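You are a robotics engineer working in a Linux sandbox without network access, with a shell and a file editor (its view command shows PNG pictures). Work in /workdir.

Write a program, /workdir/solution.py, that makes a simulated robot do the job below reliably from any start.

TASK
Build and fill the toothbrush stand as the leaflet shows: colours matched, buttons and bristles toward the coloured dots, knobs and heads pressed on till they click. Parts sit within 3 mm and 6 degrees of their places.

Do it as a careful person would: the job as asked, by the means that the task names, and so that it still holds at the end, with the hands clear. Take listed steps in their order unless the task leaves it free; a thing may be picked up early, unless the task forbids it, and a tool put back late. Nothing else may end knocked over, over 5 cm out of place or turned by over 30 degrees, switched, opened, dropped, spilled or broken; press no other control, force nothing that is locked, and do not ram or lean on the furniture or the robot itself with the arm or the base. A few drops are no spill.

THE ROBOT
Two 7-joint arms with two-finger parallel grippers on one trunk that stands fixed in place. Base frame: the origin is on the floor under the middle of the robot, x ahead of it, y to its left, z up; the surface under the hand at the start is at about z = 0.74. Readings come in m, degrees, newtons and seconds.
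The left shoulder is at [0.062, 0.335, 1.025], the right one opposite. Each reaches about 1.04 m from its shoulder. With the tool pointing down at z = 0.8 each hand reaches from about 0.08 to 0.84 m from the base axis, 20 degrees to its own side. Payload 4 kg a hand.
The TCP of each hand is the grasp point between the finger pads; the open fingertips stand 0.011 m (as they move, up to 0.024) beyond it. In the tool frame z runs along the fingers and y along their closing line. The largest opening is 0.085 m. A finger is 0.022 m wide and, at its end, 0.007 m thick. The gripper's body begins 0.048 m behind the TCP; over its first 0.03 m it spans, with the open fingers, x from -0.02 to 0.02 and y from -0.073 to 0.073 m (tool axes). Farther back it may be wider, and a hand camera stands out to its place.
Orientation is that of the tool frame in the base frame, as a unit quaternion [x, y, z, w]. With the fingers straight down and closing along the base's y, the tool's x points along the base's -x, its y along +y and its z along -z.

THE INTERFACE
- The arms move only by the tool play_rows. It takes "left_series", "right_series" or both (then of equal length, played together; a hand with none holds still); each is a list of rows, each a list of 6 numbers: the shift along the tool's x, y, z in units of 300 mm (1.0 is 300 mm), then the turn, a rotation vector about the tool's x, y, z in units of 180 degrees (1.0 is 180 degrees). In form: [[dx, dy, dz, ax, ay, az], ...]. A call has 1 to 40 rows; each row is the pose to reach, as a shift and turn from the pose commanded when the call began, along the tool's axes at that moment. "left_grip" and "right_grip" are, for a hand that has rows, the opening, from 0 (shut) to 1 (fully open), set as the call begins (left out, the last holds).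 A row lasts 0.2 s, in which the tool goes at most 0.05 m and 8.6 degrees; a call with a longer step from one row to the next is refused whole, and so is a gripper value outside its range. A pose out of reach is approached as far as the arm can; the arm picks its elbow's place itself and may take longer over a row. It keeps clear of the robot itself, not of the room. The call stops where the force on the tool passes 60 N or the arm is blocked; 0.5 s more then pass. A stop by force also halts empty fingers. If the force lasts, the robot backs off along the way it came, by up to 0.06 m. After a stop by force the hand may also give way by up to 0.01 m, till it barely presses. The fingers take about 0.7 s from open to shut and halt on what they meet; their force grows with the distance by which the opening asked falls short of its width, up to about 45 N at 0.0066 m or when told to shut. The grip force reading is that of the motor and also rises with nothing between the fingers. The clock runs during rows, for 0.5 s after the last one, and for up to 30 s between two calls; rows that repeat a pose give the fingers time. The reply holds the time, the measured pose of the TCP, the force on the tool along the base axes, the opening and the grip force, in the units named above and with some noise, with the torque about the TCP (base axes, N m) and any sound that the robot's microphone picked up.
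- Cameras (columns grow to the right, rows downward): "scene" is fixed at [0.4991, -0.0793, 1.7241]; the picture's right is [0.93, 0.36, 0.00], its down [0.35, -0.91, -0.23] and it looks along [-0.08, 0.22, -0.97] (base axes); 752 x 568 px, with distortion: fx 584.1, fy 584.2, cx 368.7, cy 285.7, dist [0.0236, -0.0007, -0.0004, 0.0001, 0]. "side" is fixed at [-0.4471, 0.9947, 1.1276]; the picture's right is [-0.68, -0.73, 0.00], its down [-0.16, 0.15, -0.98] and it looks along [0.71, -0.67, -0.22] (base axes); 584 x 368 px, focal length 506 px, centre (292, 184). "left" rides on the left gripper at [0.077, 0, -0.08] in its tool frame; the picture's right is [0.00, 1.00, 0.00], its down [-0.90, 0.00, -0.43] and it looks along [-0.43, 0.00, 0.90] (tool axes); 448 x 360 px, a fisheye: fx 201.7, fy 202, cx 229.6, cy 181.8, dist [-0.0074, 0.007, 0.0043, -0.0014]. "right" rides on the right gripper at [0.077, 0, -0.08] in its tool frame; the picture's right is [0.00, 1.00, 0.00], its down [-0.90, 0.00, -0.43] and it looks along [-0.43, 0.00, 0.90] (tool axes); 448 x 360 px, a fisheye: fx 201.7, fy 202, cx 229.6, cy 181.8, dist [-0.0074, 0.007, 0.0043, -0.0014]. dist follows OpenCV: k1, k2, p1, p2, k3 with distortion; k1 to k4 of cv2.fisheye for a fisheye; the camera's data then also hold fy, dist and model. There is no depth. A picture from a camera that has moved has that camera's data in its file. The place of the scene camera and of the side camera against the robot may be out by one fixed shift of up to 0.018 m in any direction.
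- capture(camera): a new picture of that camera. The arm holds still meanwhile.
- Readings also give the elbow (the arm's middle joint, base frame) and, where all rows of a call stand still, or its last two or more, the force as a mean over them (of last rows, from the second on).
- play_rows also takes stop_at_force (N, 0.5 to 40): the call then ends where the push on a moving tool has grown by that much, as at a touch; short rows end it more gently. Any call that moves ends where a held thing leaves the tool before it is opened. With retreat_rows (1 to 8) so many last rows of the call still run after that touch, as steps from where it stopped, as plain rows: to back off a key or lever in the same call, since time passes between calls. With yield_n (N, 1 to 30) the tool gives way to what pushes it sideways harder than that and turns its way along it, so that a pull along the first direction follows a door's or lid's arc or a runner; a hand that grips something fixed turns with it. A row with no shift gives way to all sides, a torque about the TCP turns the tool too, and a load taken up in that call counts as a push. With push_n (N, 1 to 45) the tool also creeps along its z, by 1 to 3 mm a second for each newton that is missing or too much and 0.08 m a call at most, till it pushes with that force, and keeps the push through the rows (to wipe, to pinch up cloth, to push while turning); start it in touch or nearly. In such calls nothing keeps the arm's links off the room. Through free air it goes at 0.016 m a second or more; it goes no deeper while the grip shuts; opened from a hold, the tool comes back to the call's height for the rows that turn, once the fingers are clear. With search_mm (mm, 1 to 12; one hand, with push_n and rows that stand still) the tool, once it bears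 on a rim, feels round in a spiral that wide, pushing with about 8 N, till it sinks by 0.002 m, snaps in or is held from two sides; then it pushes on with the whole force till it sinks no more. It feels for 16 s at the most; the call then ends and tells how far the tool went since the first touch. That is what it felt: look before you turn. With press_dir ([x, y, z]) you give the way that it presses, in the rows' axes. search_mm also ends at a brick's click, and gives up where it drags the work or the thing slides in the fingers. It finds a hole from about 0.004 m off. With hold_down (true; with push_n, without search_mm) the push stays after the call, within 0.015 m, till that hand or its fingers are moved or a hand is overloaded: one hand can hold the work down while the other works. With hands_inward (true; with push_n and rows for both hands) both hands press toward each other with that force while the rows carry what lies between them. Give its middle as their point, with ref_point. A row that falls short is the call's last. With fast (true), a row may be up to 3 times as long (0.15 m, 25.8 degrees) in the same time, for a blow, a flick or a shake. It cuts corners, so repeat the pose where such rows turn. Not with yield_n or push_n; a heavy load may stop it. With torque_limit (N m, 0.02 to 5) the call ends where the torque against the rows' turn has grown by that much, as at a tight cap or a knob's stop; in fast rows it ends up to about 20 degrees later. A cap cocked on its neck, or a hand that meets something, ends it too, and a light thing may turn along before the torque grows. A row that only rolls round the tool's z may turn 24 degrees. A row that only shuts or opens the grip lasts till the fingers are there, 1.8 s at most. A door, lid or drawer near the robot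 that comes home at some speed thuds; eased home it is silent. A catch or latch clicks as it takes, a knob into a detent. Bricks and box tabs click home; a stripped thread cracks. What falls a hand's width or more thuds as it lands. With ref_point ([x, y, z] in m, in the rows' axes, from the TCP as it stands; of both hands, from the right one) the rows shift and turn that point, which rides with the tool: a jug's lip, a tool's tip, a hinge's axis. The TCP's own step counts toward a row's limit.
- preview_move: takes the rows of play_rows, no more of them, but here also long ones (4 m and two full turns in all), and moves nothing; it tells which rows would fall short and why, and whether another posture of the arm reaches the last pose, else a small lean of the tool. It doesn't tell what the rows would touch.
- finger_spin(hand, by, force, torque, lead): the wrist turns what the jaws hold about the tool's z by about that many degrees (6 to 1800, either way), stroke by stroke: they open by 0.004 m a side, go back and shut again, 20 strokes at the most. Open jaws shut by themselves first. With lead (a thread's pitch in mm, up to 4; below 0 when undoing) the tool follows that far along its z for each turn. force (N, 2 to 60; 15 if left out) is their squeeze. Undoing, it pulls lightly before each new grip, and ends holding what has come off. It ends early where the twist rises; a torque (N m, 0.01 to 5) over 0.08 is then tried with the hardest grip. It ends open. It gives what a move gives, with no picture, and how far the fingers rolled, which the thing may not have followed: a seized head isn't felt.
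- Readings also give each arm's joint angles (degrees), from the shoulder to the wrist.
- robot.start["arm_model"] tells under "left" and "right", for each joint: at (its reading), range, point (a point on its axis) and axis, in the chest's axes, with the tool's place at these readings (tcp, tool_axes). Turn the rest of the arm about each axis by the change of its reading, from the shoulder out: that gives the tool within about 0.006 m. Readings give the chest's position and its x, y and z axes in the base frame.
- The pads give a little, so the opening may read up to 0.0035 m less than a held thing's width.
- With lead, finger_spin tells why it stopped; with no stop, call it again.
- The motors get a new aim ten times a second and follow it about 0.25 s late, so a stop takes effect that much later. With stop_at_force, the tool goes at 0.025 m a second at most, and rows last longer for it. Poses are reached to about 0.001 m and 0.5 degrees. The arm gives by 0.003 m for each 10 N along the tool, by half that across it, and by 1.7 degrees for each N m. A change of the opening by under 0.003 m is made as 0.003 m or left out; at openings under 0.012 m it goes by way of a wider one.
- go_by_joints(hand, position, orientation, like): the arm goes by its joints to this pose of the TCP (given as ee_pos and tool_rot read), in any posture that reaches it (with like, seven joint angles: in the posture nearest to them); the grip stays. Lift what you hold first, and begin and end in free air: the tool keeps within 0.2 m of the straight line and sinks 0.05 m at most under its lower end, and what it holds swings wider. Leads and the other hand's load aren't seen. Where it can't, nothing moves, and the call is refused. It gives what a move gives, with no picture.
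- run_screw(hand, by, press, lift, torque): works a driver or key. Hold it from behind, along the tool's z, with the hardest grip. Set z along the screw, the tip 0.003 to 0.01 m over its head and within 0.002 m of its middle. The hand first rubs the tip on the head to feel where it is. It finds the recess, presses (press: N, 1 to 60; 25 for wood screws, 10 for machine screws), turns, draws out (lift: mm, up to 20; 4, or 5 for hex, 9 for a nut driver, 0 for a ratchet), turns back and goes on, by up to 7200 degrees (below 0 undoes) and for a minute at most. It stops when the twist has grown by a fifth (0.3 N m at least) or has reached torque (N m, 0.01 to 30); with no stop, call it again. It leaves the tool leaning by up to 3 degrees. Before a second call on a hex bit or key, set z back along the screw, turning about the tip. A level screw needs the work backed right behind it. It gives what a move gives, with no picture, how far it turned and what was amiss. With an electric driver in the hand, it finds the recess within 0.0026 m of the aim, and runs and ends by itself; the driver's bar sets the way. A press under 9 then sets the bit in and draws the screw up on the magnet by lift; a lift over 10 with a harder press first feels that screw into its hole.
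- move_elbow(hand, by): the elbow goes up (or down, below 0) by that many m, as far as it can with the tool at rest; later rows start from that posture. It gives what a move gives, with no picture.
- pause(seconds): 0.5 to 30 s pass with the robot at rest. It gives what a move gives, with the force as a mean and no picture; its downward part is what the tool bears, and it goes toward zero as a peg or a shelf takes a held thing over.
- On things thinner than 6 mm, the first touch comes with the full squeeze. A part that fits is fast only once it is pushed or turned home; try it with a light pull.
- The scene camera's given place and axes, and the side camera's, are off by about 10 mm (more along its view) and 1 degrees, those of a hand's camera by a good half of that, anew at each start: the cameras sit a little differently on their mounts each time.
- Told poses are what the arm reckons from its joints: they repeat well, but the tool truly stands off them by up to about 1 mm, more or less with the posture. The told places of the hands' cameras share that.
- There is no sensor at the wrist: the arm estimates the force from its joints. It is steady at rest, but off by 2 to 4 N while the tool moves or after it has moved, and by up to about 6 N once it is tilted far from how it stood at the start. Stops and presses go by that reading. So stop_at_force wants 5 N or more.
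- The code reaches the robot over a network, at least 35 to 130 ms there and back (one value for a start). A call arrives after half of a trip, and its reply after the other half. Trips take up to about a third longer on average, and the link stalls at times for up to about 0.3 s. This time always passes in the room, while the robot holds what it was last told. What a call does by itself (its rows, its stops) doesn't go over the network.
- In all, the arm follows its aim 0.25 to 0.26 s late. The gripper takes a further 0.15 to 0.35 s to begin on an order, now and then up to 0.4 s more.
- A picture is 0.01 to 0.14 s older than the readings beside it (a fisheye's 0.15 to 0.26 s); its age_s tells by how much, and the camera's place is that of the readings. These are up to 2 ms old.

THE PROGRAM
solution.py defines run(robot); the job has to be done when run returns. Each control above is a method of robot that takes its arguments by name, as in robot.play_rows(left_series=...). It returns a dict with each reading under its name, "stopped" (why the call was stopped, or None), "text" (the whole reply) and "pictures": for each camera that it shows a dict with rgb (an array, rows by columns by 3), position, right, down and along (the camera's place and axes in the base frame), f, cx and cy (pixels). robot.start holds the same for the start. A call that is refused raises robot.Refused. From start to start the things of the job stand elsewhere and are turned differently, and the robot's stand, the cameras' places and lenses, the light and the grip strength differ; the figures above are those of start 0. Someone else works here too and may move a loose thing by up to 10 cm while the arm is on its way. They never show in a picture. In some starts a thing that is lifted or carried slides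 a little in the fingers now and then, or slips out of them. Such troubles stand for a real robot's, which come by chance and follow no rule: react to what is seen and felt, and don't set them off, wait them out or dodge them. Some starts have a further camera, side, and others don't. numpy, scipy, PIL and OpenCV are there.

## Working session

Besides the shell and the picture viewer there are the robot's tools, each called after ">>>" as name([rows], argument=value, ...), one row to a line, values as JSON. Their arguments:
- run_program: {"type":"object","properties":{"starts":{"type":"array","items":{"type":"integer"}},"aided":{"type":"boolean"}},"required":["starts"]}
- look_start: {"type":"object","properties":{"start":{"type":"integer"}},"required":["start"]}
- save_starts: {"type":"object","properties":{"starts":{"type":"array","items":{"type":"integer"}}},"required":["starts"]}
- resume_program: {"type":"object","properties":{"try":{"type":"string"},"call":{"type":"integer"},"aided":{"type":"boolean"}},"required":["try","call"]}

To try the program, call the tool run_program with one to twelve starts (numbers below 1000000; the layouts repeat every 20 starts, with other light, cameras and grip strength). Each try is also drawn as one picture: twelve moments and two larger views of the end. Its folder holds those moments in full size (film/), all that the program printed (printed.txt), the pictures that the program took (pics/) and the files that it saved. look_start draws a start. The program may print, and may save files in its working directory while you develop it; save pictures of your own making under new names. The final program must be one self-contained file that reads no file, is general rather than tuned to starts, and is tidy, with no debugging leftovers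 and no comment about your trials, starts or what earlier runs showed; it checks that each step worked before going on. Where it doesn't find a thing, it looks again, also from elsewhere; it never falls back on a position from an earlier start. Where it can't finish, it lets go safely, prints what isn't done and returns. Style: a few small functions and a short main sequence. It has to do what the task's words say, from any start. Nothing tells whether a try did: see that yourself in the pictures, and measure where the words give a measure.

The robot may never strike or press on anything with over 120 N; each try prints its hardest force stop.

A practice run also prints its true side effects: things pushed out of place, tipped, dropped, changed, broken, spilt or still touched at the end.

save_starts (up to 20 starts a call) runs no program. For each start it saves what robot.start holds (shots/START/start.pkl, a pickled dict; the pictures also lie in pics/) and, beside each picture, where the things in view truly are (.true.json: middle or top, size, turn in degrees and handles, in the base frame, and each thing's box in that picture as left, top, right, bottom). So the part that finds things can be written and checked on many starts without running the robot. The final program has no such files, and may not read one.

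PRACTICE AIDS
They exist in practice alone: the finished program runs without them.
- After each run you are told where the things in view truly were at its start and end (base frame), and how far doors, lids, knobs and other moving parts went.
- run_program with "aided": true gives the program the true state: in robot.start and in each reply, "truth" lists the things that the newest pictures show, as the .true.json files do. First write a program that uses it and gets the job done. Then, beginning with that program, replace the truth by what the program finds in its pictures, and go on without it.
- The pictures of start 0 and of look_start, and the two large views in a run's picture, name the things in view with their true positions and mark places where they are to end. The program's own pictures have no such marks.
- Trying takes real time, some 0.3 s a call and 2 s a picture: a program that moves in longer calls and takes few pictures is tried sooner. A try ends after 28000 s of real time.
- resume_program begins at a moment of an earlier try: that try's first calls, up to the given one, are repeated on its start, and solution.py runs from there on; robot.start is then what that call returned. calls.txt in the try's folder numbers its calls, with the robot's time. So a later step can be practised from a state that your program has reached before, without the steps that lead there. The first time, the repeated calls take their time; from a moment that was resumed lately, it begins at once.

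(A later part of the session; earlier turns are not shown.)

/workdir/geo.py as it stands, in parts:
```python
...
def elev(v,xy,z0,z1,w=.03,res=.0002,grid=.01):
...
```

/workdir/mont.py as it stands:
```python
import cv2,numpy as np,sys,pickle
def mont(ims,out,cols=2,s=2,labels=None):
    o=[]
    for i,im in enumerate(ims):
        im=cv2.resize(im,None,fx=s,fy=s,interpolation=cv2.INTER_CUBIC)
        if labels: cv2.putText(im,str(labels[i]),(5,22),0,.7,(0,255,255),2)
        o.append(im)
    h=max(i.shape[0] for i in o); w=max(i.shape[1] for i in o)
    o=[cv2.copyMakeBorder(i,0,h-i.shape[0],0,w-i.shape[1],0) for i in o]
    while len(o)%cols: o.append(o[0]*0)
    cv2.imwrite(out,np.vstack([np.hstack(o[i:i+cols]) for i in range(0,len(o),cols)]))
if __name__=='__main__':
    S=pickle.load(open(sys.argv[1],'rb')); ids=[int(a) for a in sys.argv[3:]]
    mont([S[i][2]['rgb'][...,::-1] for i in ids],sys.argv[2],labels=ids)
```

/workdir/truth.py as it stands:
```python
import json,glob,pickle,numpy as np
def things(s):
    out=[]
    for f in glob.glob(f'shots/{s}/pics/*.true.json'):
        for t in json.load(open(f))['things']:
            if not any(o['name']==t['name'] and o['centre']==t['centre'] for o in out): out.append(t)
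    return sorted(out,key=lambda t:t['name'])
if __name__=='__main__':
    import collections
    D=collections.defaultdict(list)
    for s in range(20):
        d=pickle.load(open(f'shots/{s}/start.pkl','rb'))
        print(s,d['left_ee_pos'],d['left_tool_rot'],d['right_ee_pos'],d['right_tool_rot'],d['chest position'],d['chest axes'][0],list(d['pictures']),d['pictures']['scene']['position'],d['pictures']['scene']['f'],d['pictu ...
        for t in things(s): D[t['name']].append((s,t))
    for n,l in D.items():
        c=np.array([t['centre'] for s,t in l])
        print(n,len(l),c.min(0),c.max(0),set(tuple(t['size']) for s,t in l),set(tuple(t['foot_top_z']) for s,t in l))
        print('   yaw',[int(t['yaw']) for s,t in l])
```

```bash
mkdir -p /workdir/src && cd /workdir && cat > src/a_head.py <<'E'
"""Build and fill the toothbrush stand, guided by the two hand cameras."""
import itertools

import cv2
import numpy as np
from scipy.optimize import least_squares
from scipy.spatial.transform import Rotation

MM = 1e-3
TABLE = 0.74
UP = np.array([0.0, 0.0, 1.0])
COLOURS = ("red", "green", "blue", "purple")
# Middle and half width of each hue in degrees, and its least saturation.
HUES = {"red": (2, 20, 0.3), "wood": (36, 13, 0.2), "yellow": (52, 9, 0.45), "green": (118, 42, 0.2),
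        "teal": (178, 25, 0.25), "blue": (222, 22, 0.25), "purple": (270, 28, 0.2)}


class Trouble(Exception):
    """A step did not work."""


def turn(yaw):
    return Rotation.from_euler("z", yaw, degrees=True).as_matrix()


def wrap(angle, period=360):
    return (angle + period / 2) % period - period / 2


def unit(v):
    return v / (np.linalg.norm(v, axis=-1, keepdims=True) + 1e-12)


def bearing(v):
    return np.degrees(np.arctan2(v[1], v[0]))


E
cat > src/b_view.py <<'E'
# ------------------------------------------------------------------ pictures

class View:
    """A hand camera's picture, with the pose of the camera and of the fingers."""

    def __init__(self, picture, mount, gains, tcp, tool, opening):
        self.rgb = picture["rgb"].astype(np.float32) * gains.astype(np.float32)
        self.told_axes = Rotation.from_matrix(np.array([picture[k] for k in ("right", "down", "along")]).T).as_matrix()
        self.told_eye = np.array(picture["position"])
        self.focal = np.array([picture["f"], picture["fy"]], np.float32)
        self.centre = np.array([picture["cx"], picture["cy"]], np.float32)
        self.dist = np.array([*picture["dist"][::-1], 1], np.float32)
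        self.tcp, self.tool, self.opening = tcp, tool, opening
        self.maps = {}
        self.remount(mount)

    def remount(self, mount):
        """Correct the camera's told pose by a shift and a turn in its own axes."""
        self.eye = self.told_eye + self.told_axes @ mount[:3]
        self.axes = self.told_axes @ Rotation.from_rotvec(mount[3:6]).as_matrix()

    def project(self, points):
        q = (points - self.eye.astype(points.dtype)) @ self.axes.astype(points.dtype)
        off = np.hypot(q[..., 0], q[..., 1]) + 1e-9
        angle = np.arctan2(off, q[..., 2])
        return q[..., :2] * (angle * np.polyval(self.dist, angle * angle) / off)[..., None] * self.focal + self.centre

    def shows(self, pixels):
        """Which pixels lie inside the lens's circle and clear of the fingers."""
        gap = self.opening / 2
        corners = [(0.011, 0, finger_length(self.opening)), (-0.011, -gap, 0.02), (-0.011, gap, 0.02)]
        tip, left, right = self.project(self.tcp + np.array(corners) @ self.tool.T)
        u, v = pixels[..., 0], pixels[..., 1]
        free = (v < tip[1] - 3) | ((u > left[0] + 2) & (u < right[0] - 2) & (v < 300))
        return free & (v > 3) & (np.hypot(u - self.centre[0], v - self.centre[1]) < 1.04 * self.focal[0])

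    def map(self, name):
        """How strongly each pixel has a colour; for "white" only differences count."""
        if name not in self.maps:
            smooth = cv2.GaussianBlur(self.rgb, (0, 0), 0.6) + 4
            hue, saturation, _ = cv2.split(cv2.cvtColor(smooth, cv2.COLOR_RGB2HSV))
            if name == "white":
                self.maps[name] = 2.2 * np.log(np.maximum(smooth.min(2), 45)) - 3 * np.maximum(saturation, 0.12)
            else:
                middle, width, least = HUES[name]
                self.maps[name] = (np.clip(3 * (1 - abs(wrap(hue - middle)) / width), 0, 1)
                                   * np.clip(2 * saturation / least - 1, 0, 1))
        return self.maps[name]


def sample(image, pixels, how=cv2.INTER_LINEAR):
    return cv2.remap(image, pixels.astype(np.float32), None, how, borderMode=cv2.BORDER_REPLICATE)


def white_balance(picture):
    """Channel gains that make the table grey."""
    pixels = picture["rgb"][20:200, 100:350].reshape(-1, 3).astype(float)
    grey = np.median(pixels[(np.ptp(pixels, axis=1) < 0.25 * pixels.max(1)) & (pixels.max(1) > 40)], axis=0)
    return grey.mean() / grey


def finger_length(opening):
    """How far the fingertips stand beyond the TCP."""
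    return np.interp(opening, [0.02, 0.038, 0.055, 0.07, 0.085], [0.024, 0.023, 0.0205, 0.0165, 0.011])


# Rough search. A probe is a colour, a point that has it and a point nearby that has not, in mm.

def contrast(view, probes, spots, yaw=None):
    """How well the probes fit at each spot, and what share of them the picture shows.

    Their x axis has the given yaw or, for round things, points away from the camera.
    """
    ahead = unit((spots - view.eye) * [1, 1, 0]) if yaw is None else np.tile(turn(yaw)[:, 0], (len(spots), 1))
    frames = np.stack([ahead, np.cross(UP, ahead), np.broadcast_to(UP, ahead.shape)], 1).astype(np.float32)
    score, seen = 0, 0
    for colour in {probe[0] for probe in probes}:
        pairs = np.array([probe[1:] for probe in probes if probe[0] == colour], np.float32) * MM
        inner, outer = (view.project(spots.astype(np.float32)[:, None] + pairs[:, k] @ frames) for k in (0, 1))
        shown = view.shows(inner) & view.shows(outer)
        step = sample(view.map(colour), inner) - sample(view.map(colour), outer)
        score, seen = score + (np.clip(step, -0.5, 1) * shown).sum(1), seen + shown.sum(1)
    return score / len(probes), seen / len(probes)


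def rate(views, probes, spots, yaw=None):
    """The probes' mean fit at each spot, over the pictures that show it."""
    chunks = np.array_split(spots, len(spots) // 8000 + 1)
    score, seen = np.hstack([np.sum([contrast(v, probes, chunk, yaw) for v in views], 0) for chunk in chunks])
    return score / (np.maximum(seen, 0.8) + 0.1 * (len(views) - 1))


def grid(middle, half, step):
    x, y = (np.arange(-h, h + step / 2, step) for h in np.broadcast_to(half, 2))
    return np.stack(np.broadcast_arrays(x[:, None], y, 0.0), -1).reshape(-1, 3) + middle


def peaks(spots, scores, count, apart):
    """The best spots and their scores, best first."""
    scores, found = scores.copy(), []
    for _ in range(count):
        best = scores.argmax()
        found.append((spots[best], scores[best]))
        scores[np.linalg.norm(spots - spots[best], axis=1) < apart] = -1
    return found


def disc_probes(colour, inner, outer, height, count=8):
    return [(colour, (inner * np.cos(a), inner * np.sin(a), height), (outer * np.cos(a), outer * np.sin(a), height))
            for a in np.arange(count) * 2 * np.pi / count]


def rod_probes(colour, radius, heights, margin=5):
    return [(colour, (0, side * max(0, radius - margin), h), (0, side * (radius + margin), h))
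            for h in heights for side in (-1, 1)]


def end_probes(colour, radius, height, way, margin=5):
    """Probes across the far rim of a top (way 1) or the near rim of a foot (way -1)."""
    return [(colour, (way * x * max(0, radius - margin), y * max(0, radius - margin), height),
             (way * x * (radius + margin), y * (radius + margin), height)) for x, y in ((0.8, -0.6), (1, 0), (0.8, 0.6))]


def row_of_four(choices):
    """Of four lists of peaks, one spot from each such that they form the best row of the stand's pitch."""
    def misfit(row):
        spots = np.array([spot for spot, _ in row])
        spots = spots[np.argsort(spots[:, np.ptp(spots, axis=0).argmax()])]
        ideal = spots.mean(0) + np.outer(STATIONS, unit(spots[-1] - spots[0])) * MM
        return np.linalg.norm(spots - ideal, axis=1).max() + 0.01 * (0.5 - min(0.5, *(s for _, s in row)))

    row = min(itertools.product(*choices), key=misfit)
    if misfit(row) > 0.009 or min(score for _, score in row) < 0.15:
        return None
    return np.array([spot for spot, _ in row])


# Fine fit. An outline is an array of rows (point, tangent), in mm.

def ring(radius, height, middle=(0, 0), facing=0, span=360, count=24):
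    a = np.radians(facing + span * ((np.arange(count) + 0.5) / count - 0.5))
    c, s = np.cos(a), np.sin(a)
    return np.column_stack([middle[0] + radius * c, middle[1] + radius * s, height + 0 * a, -s, c, 0 * a])


def line(start, end, count=8):
    start, end = np.array(start, float), np.array(end, float)
    share = np.linspace(0.12, 0.88, count)[:, None]
    return np.hstack([start + share * (end - start), np.tile(unit(end - start), (count, 1))])


def rectangle(half_x, half_y, height, middle=(0, 0), count=6):
    corners = [(middle[0] + x * half_x, middle[1] + y * half_y, height) for x, y in ((1, 1), (-1, 1), (-1, -1), (1, -1))]
    return np.vstack([line(corners[k - 1], corners[k], count) for k in range(4)])


def flanks(eye, low, high, count=8):
    """The two sides of a round shaft between two (radius, height) pairs, as seen from eye."""
    spread = np.degrees(np.arccos(min(1, (low[0] + high[0]) / 2 / np.hypot(*eye[:2]))))
    return np.vstack([line(*(turn(bearing(eye) + a) @ [r, 0, h] for r, h in (low, high)), count) for a in (-spread, spread)])


def find_edges(view, points, tangents, reach):
    """For each point the nearest strong edge across the tangent: its pixel, normal and weight."""
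    pixels = view.project(points)
    normals = unit(view.project(points + 1e-4 * tangents) - pixels) @ [[0, 1], [-1, 0]]
    steps = np.arange(-reach - 1, reach + 1.01, 0.25)
    profile = sample(view.rgb, pixels[:, None] + steps[:, None] * normals[:, None], cv2.INTER_CUBIC)
    slope = np.linalg.norm(profile[:, 6:] - profile[:, :-6], axis=2) / (profile.mean((1, 2))[:, None] + 40)
    before, here, after = slope[:, :-2], slope[:, 1:-1], slope[:, 2:]
    steps = steps[4:-4]
    merit = here * (here >= before) * (here >= after) * np.exp(-0.5 * (steps / reach) ** 2)
    best = np.arange(len(points)), merit.argmax(1)
    shift = steps[best[1]] + 0.125 * (before[best] - after[best]) / (before[best] - 2 * here[best] + after[best] - 1e-9)
    weights = np.clip(merit[best] / 0.15 - 0.3, 0, 1)
    return pixels + np.clip(shift, -reach, reach)[:, None] * normals, normals, weights, view.shows(pixels)


def fit_edges(views, model, guess, spread, reaches=(3, 2, 1.5)):
    """Move a model onto the pictures' edges. model(view, x) gives points and tangents.

    spread tells how far each parameter may be from its guess. Returns the parameters and the
    share of the visible outline that then lies on an edge.
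    """
    guess, spread = np.array(guess, float), np.array(spread, float)
    x = guess

    def misses(x):
        return np.concatenate([((v.project(model(v, x)[0]) - pixels) * normals).sum(1)
                               for v, (pixels, normals, _, _) in zip(views, found)])

    for reach in reaches:
        found = [find_edges(v, *model(v, x), reach) for v in views]
        weights, shown = (np.concatenate([f[k] for f in found]) for k in (2, 3))
        x = least_squares(lambda x: np.r_[misses(x) * weights * shown, 0.5 * (x - guess) / spread], x,
                          loss="cauchy", f_scale=0.3 * reach, x_scale=spread, max_nfev=8).x
    return x, ((abs(misses(x)) < 0.9) * weights * shown).sum() / max(shown.sum(), 0.4 * len(shown))


def posed(outline, position, axes):
    return position + outline[:, :3] * MM @ axes.T, outline[:, 3:] @ axes.T


E
cat > src/c_base.py <<'E'
# ------------------------------------------------------------------ the base
# Its frame, in mm: origin in the middle of its top, x toward the back, y along it.

BASE_HEIGHT = 0.018
POCKET_DEPTH = 10
STATIONS = (-78, -26, 26, 78)
POST_SITES = (-128, 128)
DOT_X, BACK_X = 8, 36
FRONT_POCKETS = {"timer": (-32, -80, 15.8), "tube": (-32, 0, 15), "beaker": (-32, 85, 26)}
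DOTS = np.vstack([ring(5.75, 0, (DOT_X, y), count=16) for y in STATIONS])
POCKETS = np.vstack([ring(19.8, 0, (BACK_X, y)) for y in STATIONS] + [ring(r, 0, (x, y)) for x, y, r in FRONT_POCKETS.values()])


def find_dots(view, middle, half, step):
    """The places of the four coloured dots as one picture shows them, or None."""
    spots = grid([*middle[:2], TABLE + BASE_HEIGHT], half, step)
    wood = rate([view], disc_probes("wood", 9, 0, 0, 6), spots)
    spots, wood = spots[wood > 0.15], wood[wood > 0.15]
    if not len(spots):
        return None
    return row_of_four([peaks(spots, np.minimum(wood, rate([view], disc_probes(c, 3, 9, 0), spots)), 3, 0.015) for c in COLOURS])


def base_from_dots(dots):
    """The base's pose (x, y, z, yaw) and each colour's station, from the row of dots."""
    order = np.argsort(dots[:, 1])
    yaw = bearing(dots[order[-1]] - dots[order[0]]) - 90
    middle = dots.mean(0) - turn(yaw)[:, 0] * DOT_X * MM
    return np.r_[middle, yaw], {COLOURS[k]: y for k, y in zip(order, STATIONS)}


def calibrate(views, base, stations):
    """Solve the camera's mount and the base's pose from several pictures of the bare base."""
    def model(view, x, outline):
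        view.remount(x[:6])
        return posed(outline, x[6:9], turn(x[9]))

    dots = np.array([[DOT_X, stations[c], 0, 0, 0, 0] for c in COLOURS])
    seen = [(view, find_dots(view, base, (0.07, 0.12), 0.001)) for view in views]
    seen = [(view, view.project(spots)) for view, spots in seen if spots is not None]
    if len(seen) < 3:
        raise Trouble("the dots are not seen from enough sides")
    x, spread = np.r_[np.zeros(6), base], np.array([0.005] * 3 + [0.01] * 3 + [0.01, 0.01, 0.005, 2])
    guess = x
    x = least_squares(lambda x: np.r_[np.ravel([v.project(model(v, x, dots)[0]) - pixels for v, pixels in seen]),
                                      (x - guess) / spread], x, loss="soft_l1", x_scale=spread).x
    x, support = fit_edges(views, lambda v, x: model(v, x, np.vstack([DOTS, POCKETS])), x, spread)
    if support < 0.6:
        raise Trouble("the base does not match its pictures")
    for view in views:
        view.remount(x[:6])
    return x[:6], x[6:]


E
cat > build.py <<'E'
import glob
open('main.py','w').write(''.join(open(f).read() for f in sorted(glob.glob('src/*.py'))).rstrip('\n')+'\n')
E
cat > off.py <<'E'
import build,importlib,pickle,time,numpy as np,cv2
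from main import *
import main
from truth import things
from mont import mont
np.set_printoptions(suppress=True,precision=2,linewidth=200)
def mk(shot,mount=np.zeros(6),gains=None):
    h,r,pic,tag=shot
    return View(pic,mount,white_balance(pic) if gains is None else gains,np.array(r[h+'_ee_pos']),Rotation.from_quat(r[h+'_tool_rot']).as_matrix(),r[h+'_width'])
def load(run): return pickle.load(open(f'runs/{run}/shots.pkl','rb'))
def truebase(s): return np.array([t for t in things(s%20) if t['name']=='red toothbrush handle'][0]['centre'][:2])-[.5,.355]+[.418,.15]
def draw(v,P,s=4,box=None,col=(0,255,255),im=None):
    uv=v.project(P)
    if box is None: c=(uv.max(0)+uv.min(0))/2; r=max(np.ptp(uv,axis=0))/2+12; box=(c[0]-r,c[1]-r,r*2); 
    s=450/box[2]
    if im is None: im=cv2.warpAffine(np.clip(v.rgb[...,::-1],0,255).astype(np.uint8),np.array([[s,0,-box[0]*s],[0,s,-box[1]*s]]),(450,450),flags=cv2.INTER_CUBIC)
    for p,o in zip(uv,v.shows(uv)): cv2.circle(im,tuple(((p-box[:2])*s*16).astype(int)),20,col if o else (255,0,255),-1,cv2.LINE_AA,4)
    return im
E
cat > t7.py <<'E'
from off import *
C={}
for s in range(10):
    S=load(f'014_start{s}')
    for h,o in (('left',0),('right',9)):
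        t=time.time(); g=white_balance(S[o+3][2]); V=[mk(x,gains=g) for x in S[o:o+9]]
        d=find_dots(V[3],[.48,.03],(.2,.3),.003)
        if d is None: print(s,h,'no dots'); continue
        b,st=base_from_dots(d); t1=time.time()-t
        m,b2=calibrate(V[4:9],b,st); C[s,h]=(m,b2,g)
        print(s,h,list(st)==['purple','red','green','blue'],'m',m[:3]*1e3,np.degrees(m[3:]),'base',(b2[:3]-[*truebase(s),.758])*1e3,'%.2f  %.1fs %.1fs'%(b2[3],t1,time.time()-t))
pickle.dump(C,open('calib.pkl','wb'))
E
python3 t7.py
```

```text
0 left True m [-4.28  3.3   0.21] [-0.24  0.14  0.12] base [-0.07 -0.36  0.72] 0.37  0.1s 0.4s
0 right True m [ 1.99  2.8  -4.81] [-0.02  0.38 -0.06] base [-0.33 -1.26  0.65] 0.12  0.1s 0.4s
1 left True m [-4.46 -2.23  8.89] [-0.    0.91 -1.28] base [-0.93 -0.28  1.04] 0.29  0.1s 0.4s
1 right True m [-3.33  1.68  3.99] [ 0.03  0.51 -0.83] base [-0.87  0.44  1.8 ] 0.44  0.1s 0.4s
2 left True m [4.12 2.76 9.09] [ 0.08  0.28 -0.71] base [-0.35  0.45  0.96] 0.67  0.1s 0.4s
2 right True m [-2.56 -1.31  3.96] [-0.64 -0.25 -0.39] base [-0.43  1.12  0.53] 0.40  0.1s 0.4s
3 left True m [ 6.57  4.49 -7.94] [-0.36  0.    0.29] base [0.65 0.24 0.54] 0.16  0.1s 0.4s
3 right True m [-1.93  2.17 10.47] [-0.19  0.21  0.06] base [ 0.33 -0.22  0.5 ] 0.26  0.1s 0.4s
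4 left True m [-2.77  3.6   9.44] [ 0.26  0.38 -0.68] base [-0.64 -0.74  0.73] 0.15  0.1s 0.4s
4 right True m [-2.72 -4.62 -7.71] [-0.48 -0.37 -0.21] base [-1.47  0.02  0.69] 0.12  0.1s 0.4s
5 left True m [10.36  1.19  4.53] [-0.37  0.19  0.2 ] base [0.44 0.38 2.04] 0.17  0.1s 0.4s
5 right True m [ 2.9  -1.91  0.13] [ 0.05  0.5  -0.21] base [0.58 0.01 1.01] 0.02  0.1s 0.4s
6 left True m [ 6.13 -3.36  3.27] [-0.21  0.02 -0.52] base [0.45 0.73 0.47] 0.40  0.1s 0.4s
6 right True m [ 2.02  6.98 -4.53] [ 0.37  0.46 -0.73] base [0.   0.17 1.94] 0.46  0.1s 0.4s
7 left True m [-1.17  2.49  6.83] [ 0.1   0.23 -0.28] base [-0.48 -0.25  0.92] 0.22  0.1s 0.4s
7 right True m [-5.84  2.76  6.23] [-0.13  0.15 -0.78] base [-0.88  0.49  1.41] 0.36  0.1s 0.4s
8 left True m [-0.26 -1.54 -5.22] [-0.15 -0.03 -0.21] base [-0.87  1.31  1.46] 0.34  0.1s 0.4s
8 right True m [ 1.3  -2.78  6.97] [ 0.35 -0.02  0.  ] base [-0.27  0.02  0.66] 0.38  0.1s 0.4s
9 left True m [4.21 4.77 9.85] [-0.6   0.26 -0.05] base [-0.31  0.44  0.87] 0.25  0.1s 0.4s
9 right True m [1.89 2.86 8.71] [-0.1   0.1  -1.12] base [-0.63 -0.05  1.97] 0.90  0.1s 0.4s
```

```bash
cd /workdir && cat > t8.py <<'E'
from off import *
import collections
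C=pickle.load(open('calib.pkl','rb')); R=collections.defaultdict(list)
main.POCKETS=np.zeros((0,6))
for s in range(10):
    S=load(f'014_start{s}')
    for h,o in (('left',0),('right',9)):
        m,b,g=C[s,h]; V=[mk(x,gains=g) for x in S[o:o+9]]
        m2,b2=calibrate(V[4:9],b,dict(zip(['purple','red','green','blue'],STATIONS)))
        R['base'].append([*(b2[:3]-[*truebase(s),.758])*1e3,b2[3]]); R['dm'].append([*(m2-m)[:3]*1e3,*np.degrees((m2-m)[3:])])
        F={'dot%d'%y:(8,y,5.75) for y in STATIONS}|{'cup%d'%y:(36,y,19.8) for y in STATIONS}|FRONT_POCKETS
        for n,(x,y,r) in F.items():
            p,sup=fit_edges(V[4:9],lambda v,p:posed(ring(p[3],p[2],p[:2]),b2[:3],turn(b2[3])),[x,y,0,r],[3]*4); R[n].append([*p,sup])
        for y in POST_SITES:
            p,sup=fit_edges(V[4:9],lambda v,p:posed(rectangle(p[3],p[4],p[2],p[:2]),b2[:3],turn(b2[3])),[36,y,0,7.3,7.3],[3]*5); R['sq%d'%y].append([*p,sup])
        p,sup=fit_edges(V[4:9],lambda v,p:posed(rectangle(p[3],p[4],p[2],p[:2],20),b2[:3],turn(b2[3]+p[5])),[0,0,0,66,148,0],[3]*6); R['out'].append([*p,sup])
for n,l in R.items(): print(n,np.median(l,0),np.std(l,0))
E
python3 t8.py
```

```text
base [-0.73 -0.02  1.23  0.15] [0.6  0.56 0.42 0.26]
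dm [-0.11 -0.62  0.9  -0.09 -0.01  0.13] [0.19 0.19 0.14 0.05 0.02 0.17]
dot-78 [  7.98 -77.98   0.14   5.62   1.  ] [0.03 0.07 0.12 0.1  0.  ]
dot-26 [  8.   -26.02   0.04   5.62   1.  ] [0.03 0.03 0.07 0.1  0.  ]
dot26 [ 8.01 26.   -0.08  5.62  1.  ] [0.03 0.04 0.1  0.09 0.  ]
dot78 [ 8.01 78.07 -0.06  5.59  1.  ] [0.04 0.07 0.15 0.11 0.  ]
cup-78 [ 36.2  -77.67  -0.91  19.81   0.98] [0.16 0.17 0.33 0.08 0.01]
cup-26 [ 36.16 -25.64  -0.82  19.92   0.96] [0.15 0.07 0.28 0.06 0.02]
cup26 [36.09 26.2  -0.91 19.99  0.96] [0.1  0.12 0.24 0.08 0.03]
cup78 [36.11 77.95 -0.85 19.97  0.96] [0.11 0.15 0.26 0.08 0.02]
timer [-30.5  -79.51  -1.1   15.86   0.98] [0.06 0.16 0.37 0.09 0.01]
tube [-30.66   0.38  -1.46  15.09   0.96] [0.09 0.1  0.37 0.11 0.02]
beaker [-30.69  85.25  -1.85  26.26   0.95] [0.15 0.13 0.46 0.08 0.01]
sq-128 [  36.07 -127.28   -0.25    7.43    7.14    0.99] [0.21 0.34 0.38 0.17 0.12 0.01]
sq128 [ 36.11 128.37  -0.75   7.33   7.48   0.99] [0.15 0.48 0.46 0.12 0.29 0.01]
out [  0.53   0.11  -0.08  66.17 148.26  -0.02   1.  ] [0.04 0.14 0.1  0.12 0.23 0.02 0.  ]
```

```bash
cd /workdir && for r in 005 007 008 009; do echo $r; python3 -c "
import pickle;S=pickle.load(open('runs/${r}_start0/shots.pkl','rb'));print(' '.join(f'{i}{s[0][0]}:{s[3] if len(s)>3 else str()}'.replace(' ','_') for i,s in enumerate(S)))"; done
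cat > t9.py <<'E'
from geo import *
from mont import mont
C=pickle.load(open('calib.pkl','rb')); M={h:C[0,h][0] for h in('left','right')}
def e(run,i,xy,z0,z1):
    s=load(run+'_start0')[i]; return elev(View(s[2],M[s[0]]),xy,z0,z1,w=.035,res=.00025)
mont([e('012',27,(.564,.04),.73,.90),e('012',31,(.387,.15),.73,.90),e('012',21,(.289,-.159),.73,.90),e('012',20,(.289,.356),.73,.90),e('010',9,(.505,-.0537),.73,.90),e('012',31,(.454,.125),.80,.97),e('012',27,(.454,.022),.73,.90)],'v/a.png',cols=7,s=1)
E
python3 t9.py
```

```text
005
0r: 1r: 2r: 3r: 4r: 5r: 6r: 7r: 8r: 9r: 10r: 11r: 12r: 13r: 14r: 15r: 16r: 17r: 18r: 19r: 20r: 21r: 22r: 23r: 24r: 25r: 26r: 27r: 28r: 29r: 30r:
007
0l:over_cup 1l:at_cup 2l:held_cup 3l:cup_over_pocket 4l:cup_in 5l:cup_done 6l:over_cup 7l:at_cup 8l:held_cup 9l:cup_over_pocket 10l:cup_in 11l:cup_done 12l:over_cup 13l:at_cup 14l:held_cup 15l:cup_over_pocket 16l:cup_in 17l:cup_done 18l:over_cup 19l:at_cup 20l:held_cup 21l:cup_over_pocket 22l:cup_in 23l:cup_done 24l:over_post 25l:at_post 26l:held_post 27l:post_over_socket 28l:post_in 29l:post_done 30r:over_post 31r:at_post 32r:held_post 33r:post_over_socket 34r:post_in 35r:post_done
008
0l:over_rail 1l:at_rail 2l:held_rail 3l:rail_over_pegs 4l:rail_touch 5l:rail_in 6l:rail_done 7r:over_knob 8r:at_knob 9r:held_knob 10r:knob_over_peg 11r:knob_touch 12r:knob_in 13r:knob_done 14l:over_knob 15l:at_knob 16l:held_knob 17l:knob_over_peg 18l:knob_touch 19l:knob_in 20l:knob_done 21l:over_handle 22l:at_handle 23l:held_handle 24l:handle_over_hole 25l:handle_in 26l:handle_done 27l:over_handle 28l:at_handle 29l:held_handle 30l:handle_over_hole 31l:handle_in 32l:handle_done 33l:over_handle 34l:at_handle 35l:held_handle 36l:handle_over_hole 37l:handle_in 38l:handle_done 39l:over_handle 40l:at_handle 41l:held_handle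 42l:handle_over_hole 43l:handle_in 44l:handle_done
009
0r: 1r: 2r: 3r: 4r: 5r: 6r: 7r: 8r:
```

View /workdir/v/a.png

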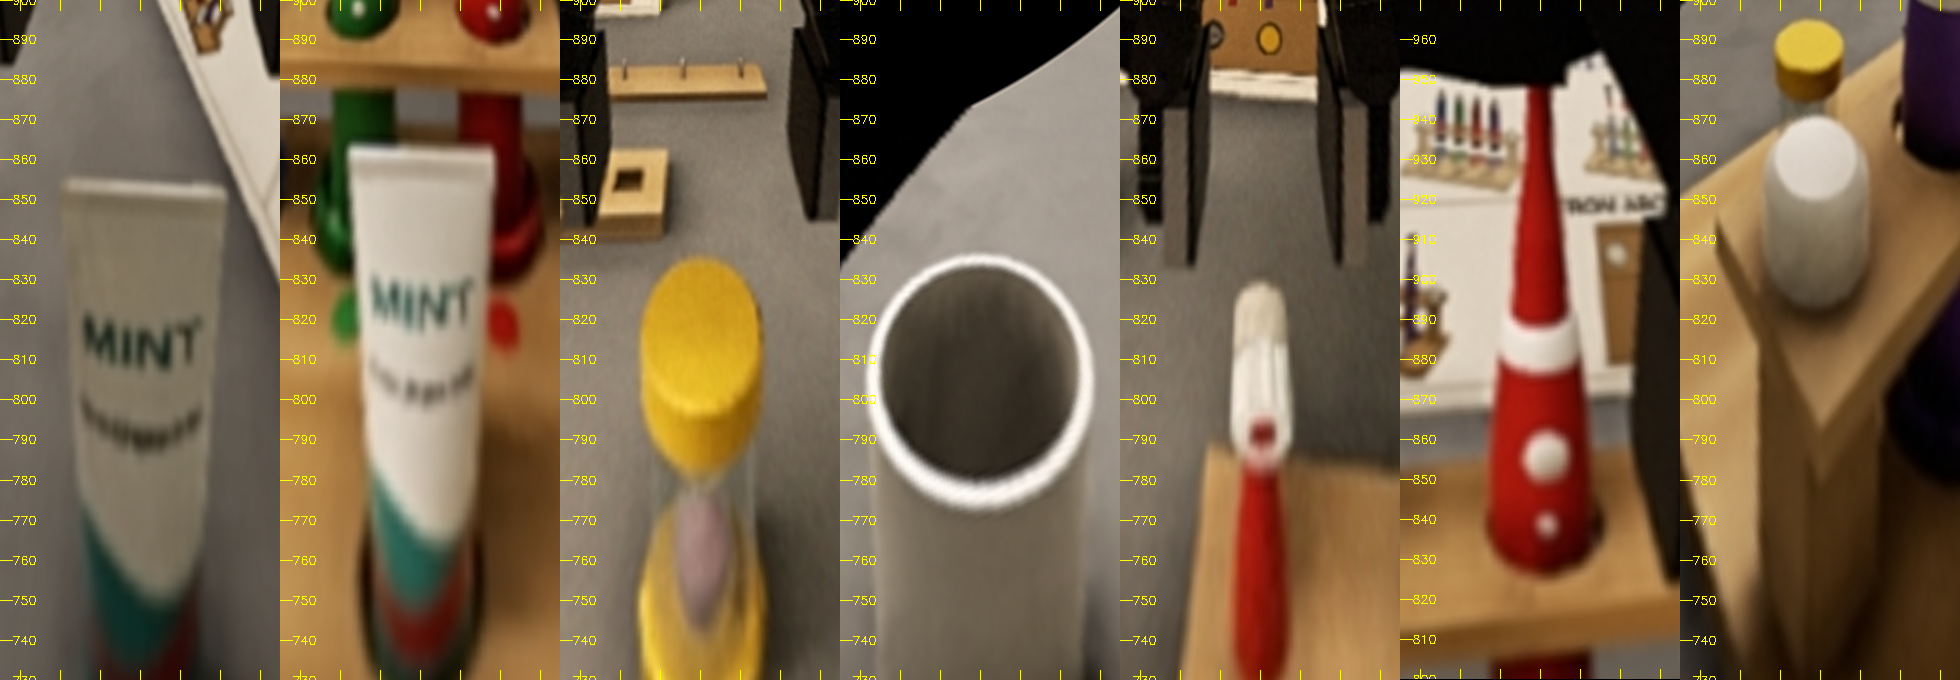

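```bash
cd /workdir; ls; cat src/a_head.py src/b_view.py
```

```text
__pycache__
build.py
calib.pkl
devlib.py
geo.py
kin.py
main.py
mech.py
mont.py
mount0l.npy
mount0r.npy
off.py
pics
runs
shots
solution.py
src
start0
t1.py
t1l.py
t2.py
t3.py
t4.py
t5.py
t6.py
t7.py
t8.py
t9.py
truth.py
v
"""Build and fill the toothbrush stand, guided by the two hand cameras."""
import itertools

import cv2
import numpy as np
from scipy.optimize import least_squares
from scipy.spatial.transform import Rotation

MM = 1e-3
TABLE = 0.74
UP = np.array([0.0, 0.0, 1.0])
COLOURS = ("red", "green", "blue", "purple")
# Middle and half width of each hue in degrees, and its least saturation.
HUES = {"red": (2, 20, 0.3), "wood": (36, 13, 0.2), "yellow": (52, 9, 0.45), "green": (118, 42, 0.2),
        "teal": (178, 25, 0.25), "blue": (222, 22, 0.25), "purple": (270, 28, 0.2)}


class Trouble(Exception):
    """A step did not work."""


def turn(yaw):
    return Rotation.from_euler("z", yaw, degrees=True).as_matrix()


def wrap(angle, period=360):
    return (angle + period / 2) % period - period / 2


def unit(v):
    return v / (np.linalg.norm(v, axis=-1, keepdims=True) + 1e-12)


def bearing(v):
    return np.degrees(np.arctan2(v[1], v[0]))


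# ------------------------------------------------------------------ pictures

class View:
    """A hand camera's picture, with the pose of the camera and of the fingers."""

    def __init__(self, picture, mount, gains, tcp, tool, opening):
        self.rgb = picture["rgb"].astype(np.float32) * gains.astype(np.float32)
        self.told_axes = Rotation.from_matrix(np.array([picture[k] for k in ("right", "down", "along")]).T).as_matrix()
        self.told_eye = np.array(picture["position"])
        self.focal = np.array([picture["f"], picture["fy"]], np.float32)
        self.centre = np.array([picture["cx"], picture["cy"]], np.float32)
        self.dist = np.array([*picture["dist"][::-1], 1], np.float32)
        self.tcp, self.tool, self.opening = tcp, tool, opening
        self.maps = {}
        self.remount(mount)

    def remount(self, mount):
        """Correct the camera's told pose by a shift and a turn in its own axes."""
        self.eye = self.told_eye + self.told_axes @ mount[:3]
        self.axes = self.told_axes @ Rotation.from_rotvec(mount[3:6]).as_matrix()

    def project(self, points):
        q = (points - self.eye.astype(points.dtype)) @ self.axes.astype(points.dtype)
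        off = np.hypot(q[..., 0], q[..., 1]) + 1e-9
        angle = np.arctan2(off, q[..., 2])
        return q[..., :2] * (angle * np.polyval(self.dist, angle * angle) / off)[..., None] * self.focal + self.centre

    def shows(self, pixels):
        """Which pixels lie inside the lens's circle and clear of the fingers."""
        gap = self.opening / 2
        corners = [(0.011, 0, finger_length(self.opening)), (-0.011, -gap, 0.02), (-0.011, gap, 0.02)]
        tip, left, right = self.project(self.tcp + np.array(corners) @ self.tool.T)
        u, v = pixels[..., 0], pixels[..., 1]
        free = (v < tip[1] - 3) | ((u > left[0] + 2) & (u < right[0] - 2) & (v < 300))
        return free & (v > 3) & (np.hypot(u - self.centre[0], v - self.centre[1]) < 1.04 * self.focal[0])

    def map(self, name):
        """How strongly each pixel has a colour; for "white" only differences count."""
        if name not in self.maps:
            smooth = cv2.GaussianBlur(self.rgb, (0, 0), 0.6) + 4
            hue, saturation, _ = cv2.split(cv2.cvtColor(smooth, cv2.COLOR_RGB2HSV))
            if name == "white":
                self.maps[name] = 2.2 * np.log(np.maximum(smooth.min(2), 45)) - 3 * np.maximum(saturation, 0.12)
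            else:
                middle, width, least = HUES[name]
                self.maps[name] = (np.clip(3 * (1 - abs(wrap(hue - middle)) / width), 0, 1)
                                   * np.clip(2 * saturation / least - 1, 0, 1))
        return self.maps[name]


def sample(image, pixels, how=cv2.INTER_LINEAR):
    return cv2.remap(image, pixels.astype(np.float32), None, how, borderMode=cv2.BORDER_REPLICATE)


def white_balance(picture):
    """Channel gains that make the table grey."""
    pixels = picture["rgb"][20:200, 100:350].reshape(-1, 3).astype(float)
    grey = np.median(pixels[(np.ptp(pixels, axis=1) < 0.25 * pixels.max(1)) & (pixels.max(1) > 40)], axis=0)
    return grey.mean() / grey


def finger_length(opening):
    """How far the fingertips stand beyond the TCP."""
    return np.interp(opening, [0.02, 0.038, 0.055, 0.07, 0.085], [0.024, 0.023, 0.0205, 0.0165, 0.011])


# Rough search. A probe is a colour, a point that has it and a point nearby that has not, in mm.

def contrast(view, probes, spots, yaw=None):
    """How well the probes fit at each spot, and what share of them the picture shows.

    Their x axis has the given yaw or, for round things, points away from the camera.
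    """
    ahead = unit((spots - view.eye) * [1, 1, 0]) if yaw is None else np.tile(turn(yaw)[:, 0], (len(spots), 1))
    frames = np.stack([ahead, np.cross(UP, ahead), np.broadcast_to(UP, ahead.shape)], 1).astype(np.float32)
    score, seen = 0, 0
    for colour in {probe[0] for probe in probes}:
        pairs = np.array([probe[1:] for probe in probes if probe[0] == colour], np.float32) * MM
        inner, outer = (view.project(spots.astype(np.float32)[:, None] + pairs[:, k] @ frames) for k in (0, 1))
        shown = view.shows(inner) & view.shows(outer)
        step = sample(view.map(colour), inner) - sample(view.map(colour), outer)
        score, seen = score + (np.clip(step, -0.5, 1) * shown).sum(1), seen + shown.sum(1)
    return score / len(probes), seen / len(probes)


def rate(views, probes, spots, yaw=None):
    """The probes' mean fit at each spot, over the pictures that show it."""
    chunks = np.array_split(spots, len(spots) // 8000 + 1)
    score, seen = np.hstack([np.sum([contrast(v, probes, chunk, yaw) for v in views], 0) for chunk in chunks])
    return score / (np.maximum(seen, 0.8) + 0.1 * (len(views) - 1))


def grid(middle, half, step):
    x, y = (np.arange(-h, h + step / 2, step) for h in np.broadcast_to(half, 2))
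    return np.stack(np.broadcast_arrays(x[:, None], y, 0.0), -1).reshape(-1, 3) + middle


def peaks(spots, scores, count, apart):
    """The best spots and their scores, best first."""
    scores, found = scores.copy(), []
    for _ in range(count):
        best = scores.argmax()
        found.append((spots[best], scores[best]))
        scores[np.linalg.norm(spots - spots[best], axis=1) < apart] = -1
    return found


def disc_probes(colour, inner, outer, height, count=8):
    return [(colour, (inner * np.cos(a), inner * np.sin(a), height), (outer * np.cos(a), outer * np.sin(a), height))
            for a in np.arange(count) * 2 * np.pi / count]


def rod_probes(colour, radius, heights, margin=5):
    return [(colour, (0, side * max(0, radius - margin), h), (0, side * (radius + margin), h))
            for h in heights for side in (-1, 1)]


def end_probes(colour, radius, height, way, margin=5):
    """Probes across the far rim of a top (way 1) or the near rim of a foot (way -1)."""
    return [(colour, (way * x * max(0, radius - margin), y * max(0, radius - margin), height),
             (way * x * (radius + margin), y * (radius + margin), height)) for x, y in ((0.8, -0.6), (1, 0), (0.8, 0.6))]


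def row_of_four(choices):
    """Of four lists of peaks, one spot from each such that they form the best row of the stand's pitch."""
    def misfit(row):
        spots = np.array([spot for spot, _ in row])
        spots = spots[np.argsort(spots[:, np.ptp(spots, axis=0).argmax()])]
        ideal = spots.mean(0) + np.outer(STATIONS, unit(spots[-1] - spots[0])) * MM
        return np.linalg.norm(spots - ideal, axis=1).max() + 0.01 * (0.5 - min(0.5, *(s for _, s in row)))

    row = min(itertools.product(*choices), key=misfit)
    if misfit(row) > 0.009 or min(score for _, score in row) < 0.15:
        return None
    return np.array([spot for spot, _ in row])


# Fine fit. An outline is an array of rows (point, tangent), in mm.

def ring(radius, height, middle=(0, 0), facing=0, span=360, count=24):
    a = np.radians(facing + span * ((np.arange(count) + 0.5) / count - 0.5))
    c, s = np.cos(a), np.sin(a)
    return np.column_stack([middle[0] + radius * c, middle[1] + radius * s, height + 0 * a, -s, c, 0 * a])


def line(start, end, count=8):
    start, end = np.array(start, float), np.array(end, float)
    share = np.linspace(0.12, 0.88, count)[:, None]
    return np.hstack([start + share * (end - start), np.tile(unit(end - start), (count, 1))])


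def rectangle(half_x, half_y, height, middle=(0, 0), count=6):
    corners = [(middle[0] + x * half_x, middle[1] + y * half_y, height) for x, y in ((1, 1), (-1, 1), (-1, -1), (1, -1))]
    return np.vstack([line(corners[k - 1], corners[k], count) for k in range(4)])


def flanks(eye, low, high, count=8):
    """The two sides of a round shaft between two (radius, height) pairs, as seen from eye."""
    spread = np.degrees(np.arccos(min(1, (low[0] + high[0]) / 2 / np.hypot(*eye[:2]))))
    return np.vstack([line(*(turn(bearing(eye) + a) @ [r, 0, h] for r, h in (low, high)), count) for a in (-spread, spread)])


def find_edges(view, points, tangents, reach):
    """For each point the nearest strong edge across the tangent: its pixel, normal and weight."""
    pixels = view.project(points)
    normals = unit(view.project(points + 1e-4 * tangents) - pixels) @ [[0, 1], [-1, 0]]
    steps = np.arange(-reach - 1, reach + 1.01, 0.25)
    profile = sample(view.rgb, pixels[:, None] + steps[:, None] * normals[:, None], cv2.INTER_CUBIC)
    slope = np.linalg.norm(profile[:, 6:] - profile[:, :-6], axis=2) / (profile.mean((1, 2))[:, None] + 40)
    before, here, after = slope[:, :-2], slope[:, 1:-1], slope[:, 2:]
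    steps = steps[4:-4]
    merit = here * (here >= before) * (here >= after) * np.exp(-0.5 * (steps / reach) ** 2)
    best = np.arange(len(points)), merit.argmax(1)
    shift = steps[best[1]] + 0.125 * (before[best] - after[best]) / (before[best] - 2 * here[best] + after[best] - 1e-9)
    weights = np.clip(merit[best] / 0.15 - 0.3, 0, 1)
    return pixels + np.clip(shift, -reach, reach)[:, None] * normals, normals, weights, view.shows(pixels)


def fit_edges(views, model, guess, spread, reaches=(3, 2, 1.5)):
    """Move a model onto the pictures' edges. model(view, x) gives points and tangents.

    spread tells how far each parameter may be from its guess. Returns the parameters and the
    share of the visible outline that then lies on an edge.
    """
    guess, spread = np.array(guess, float), np.array(spread, float)
    x = guess

    def misses(x):
        return np.concatenate([((v.project(model(v, x)[0]) - pixels) * normals).sum(1)
                               for v, (pixels, normals, _, _) in zip(views, found)])

    for reach in reaches:
        found = [find_edges(v, *model(v, x), reach) for v in views]
        weights, shown = (np.concatenate([f[k] for f in found]) for k in (2, 3))
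        x = least_squares(lambda x: np.r_[misses(x) * weights * shown, 0.5 * (x - guess) / spread], x,
                          loss="cauchy", f_scale=0.3 * reach, x_scale=spread, max_nfev=8).x
    return x, ((abs(misses(x)) < 0.9) * weights * shown).sum() / max(shown.sum(), 0.4 * len(shown))


def posed(outline, position, axes):
    return position + outline[:, :3] * MM @ axes.T, outline[:, 3:] @ axes.T
```

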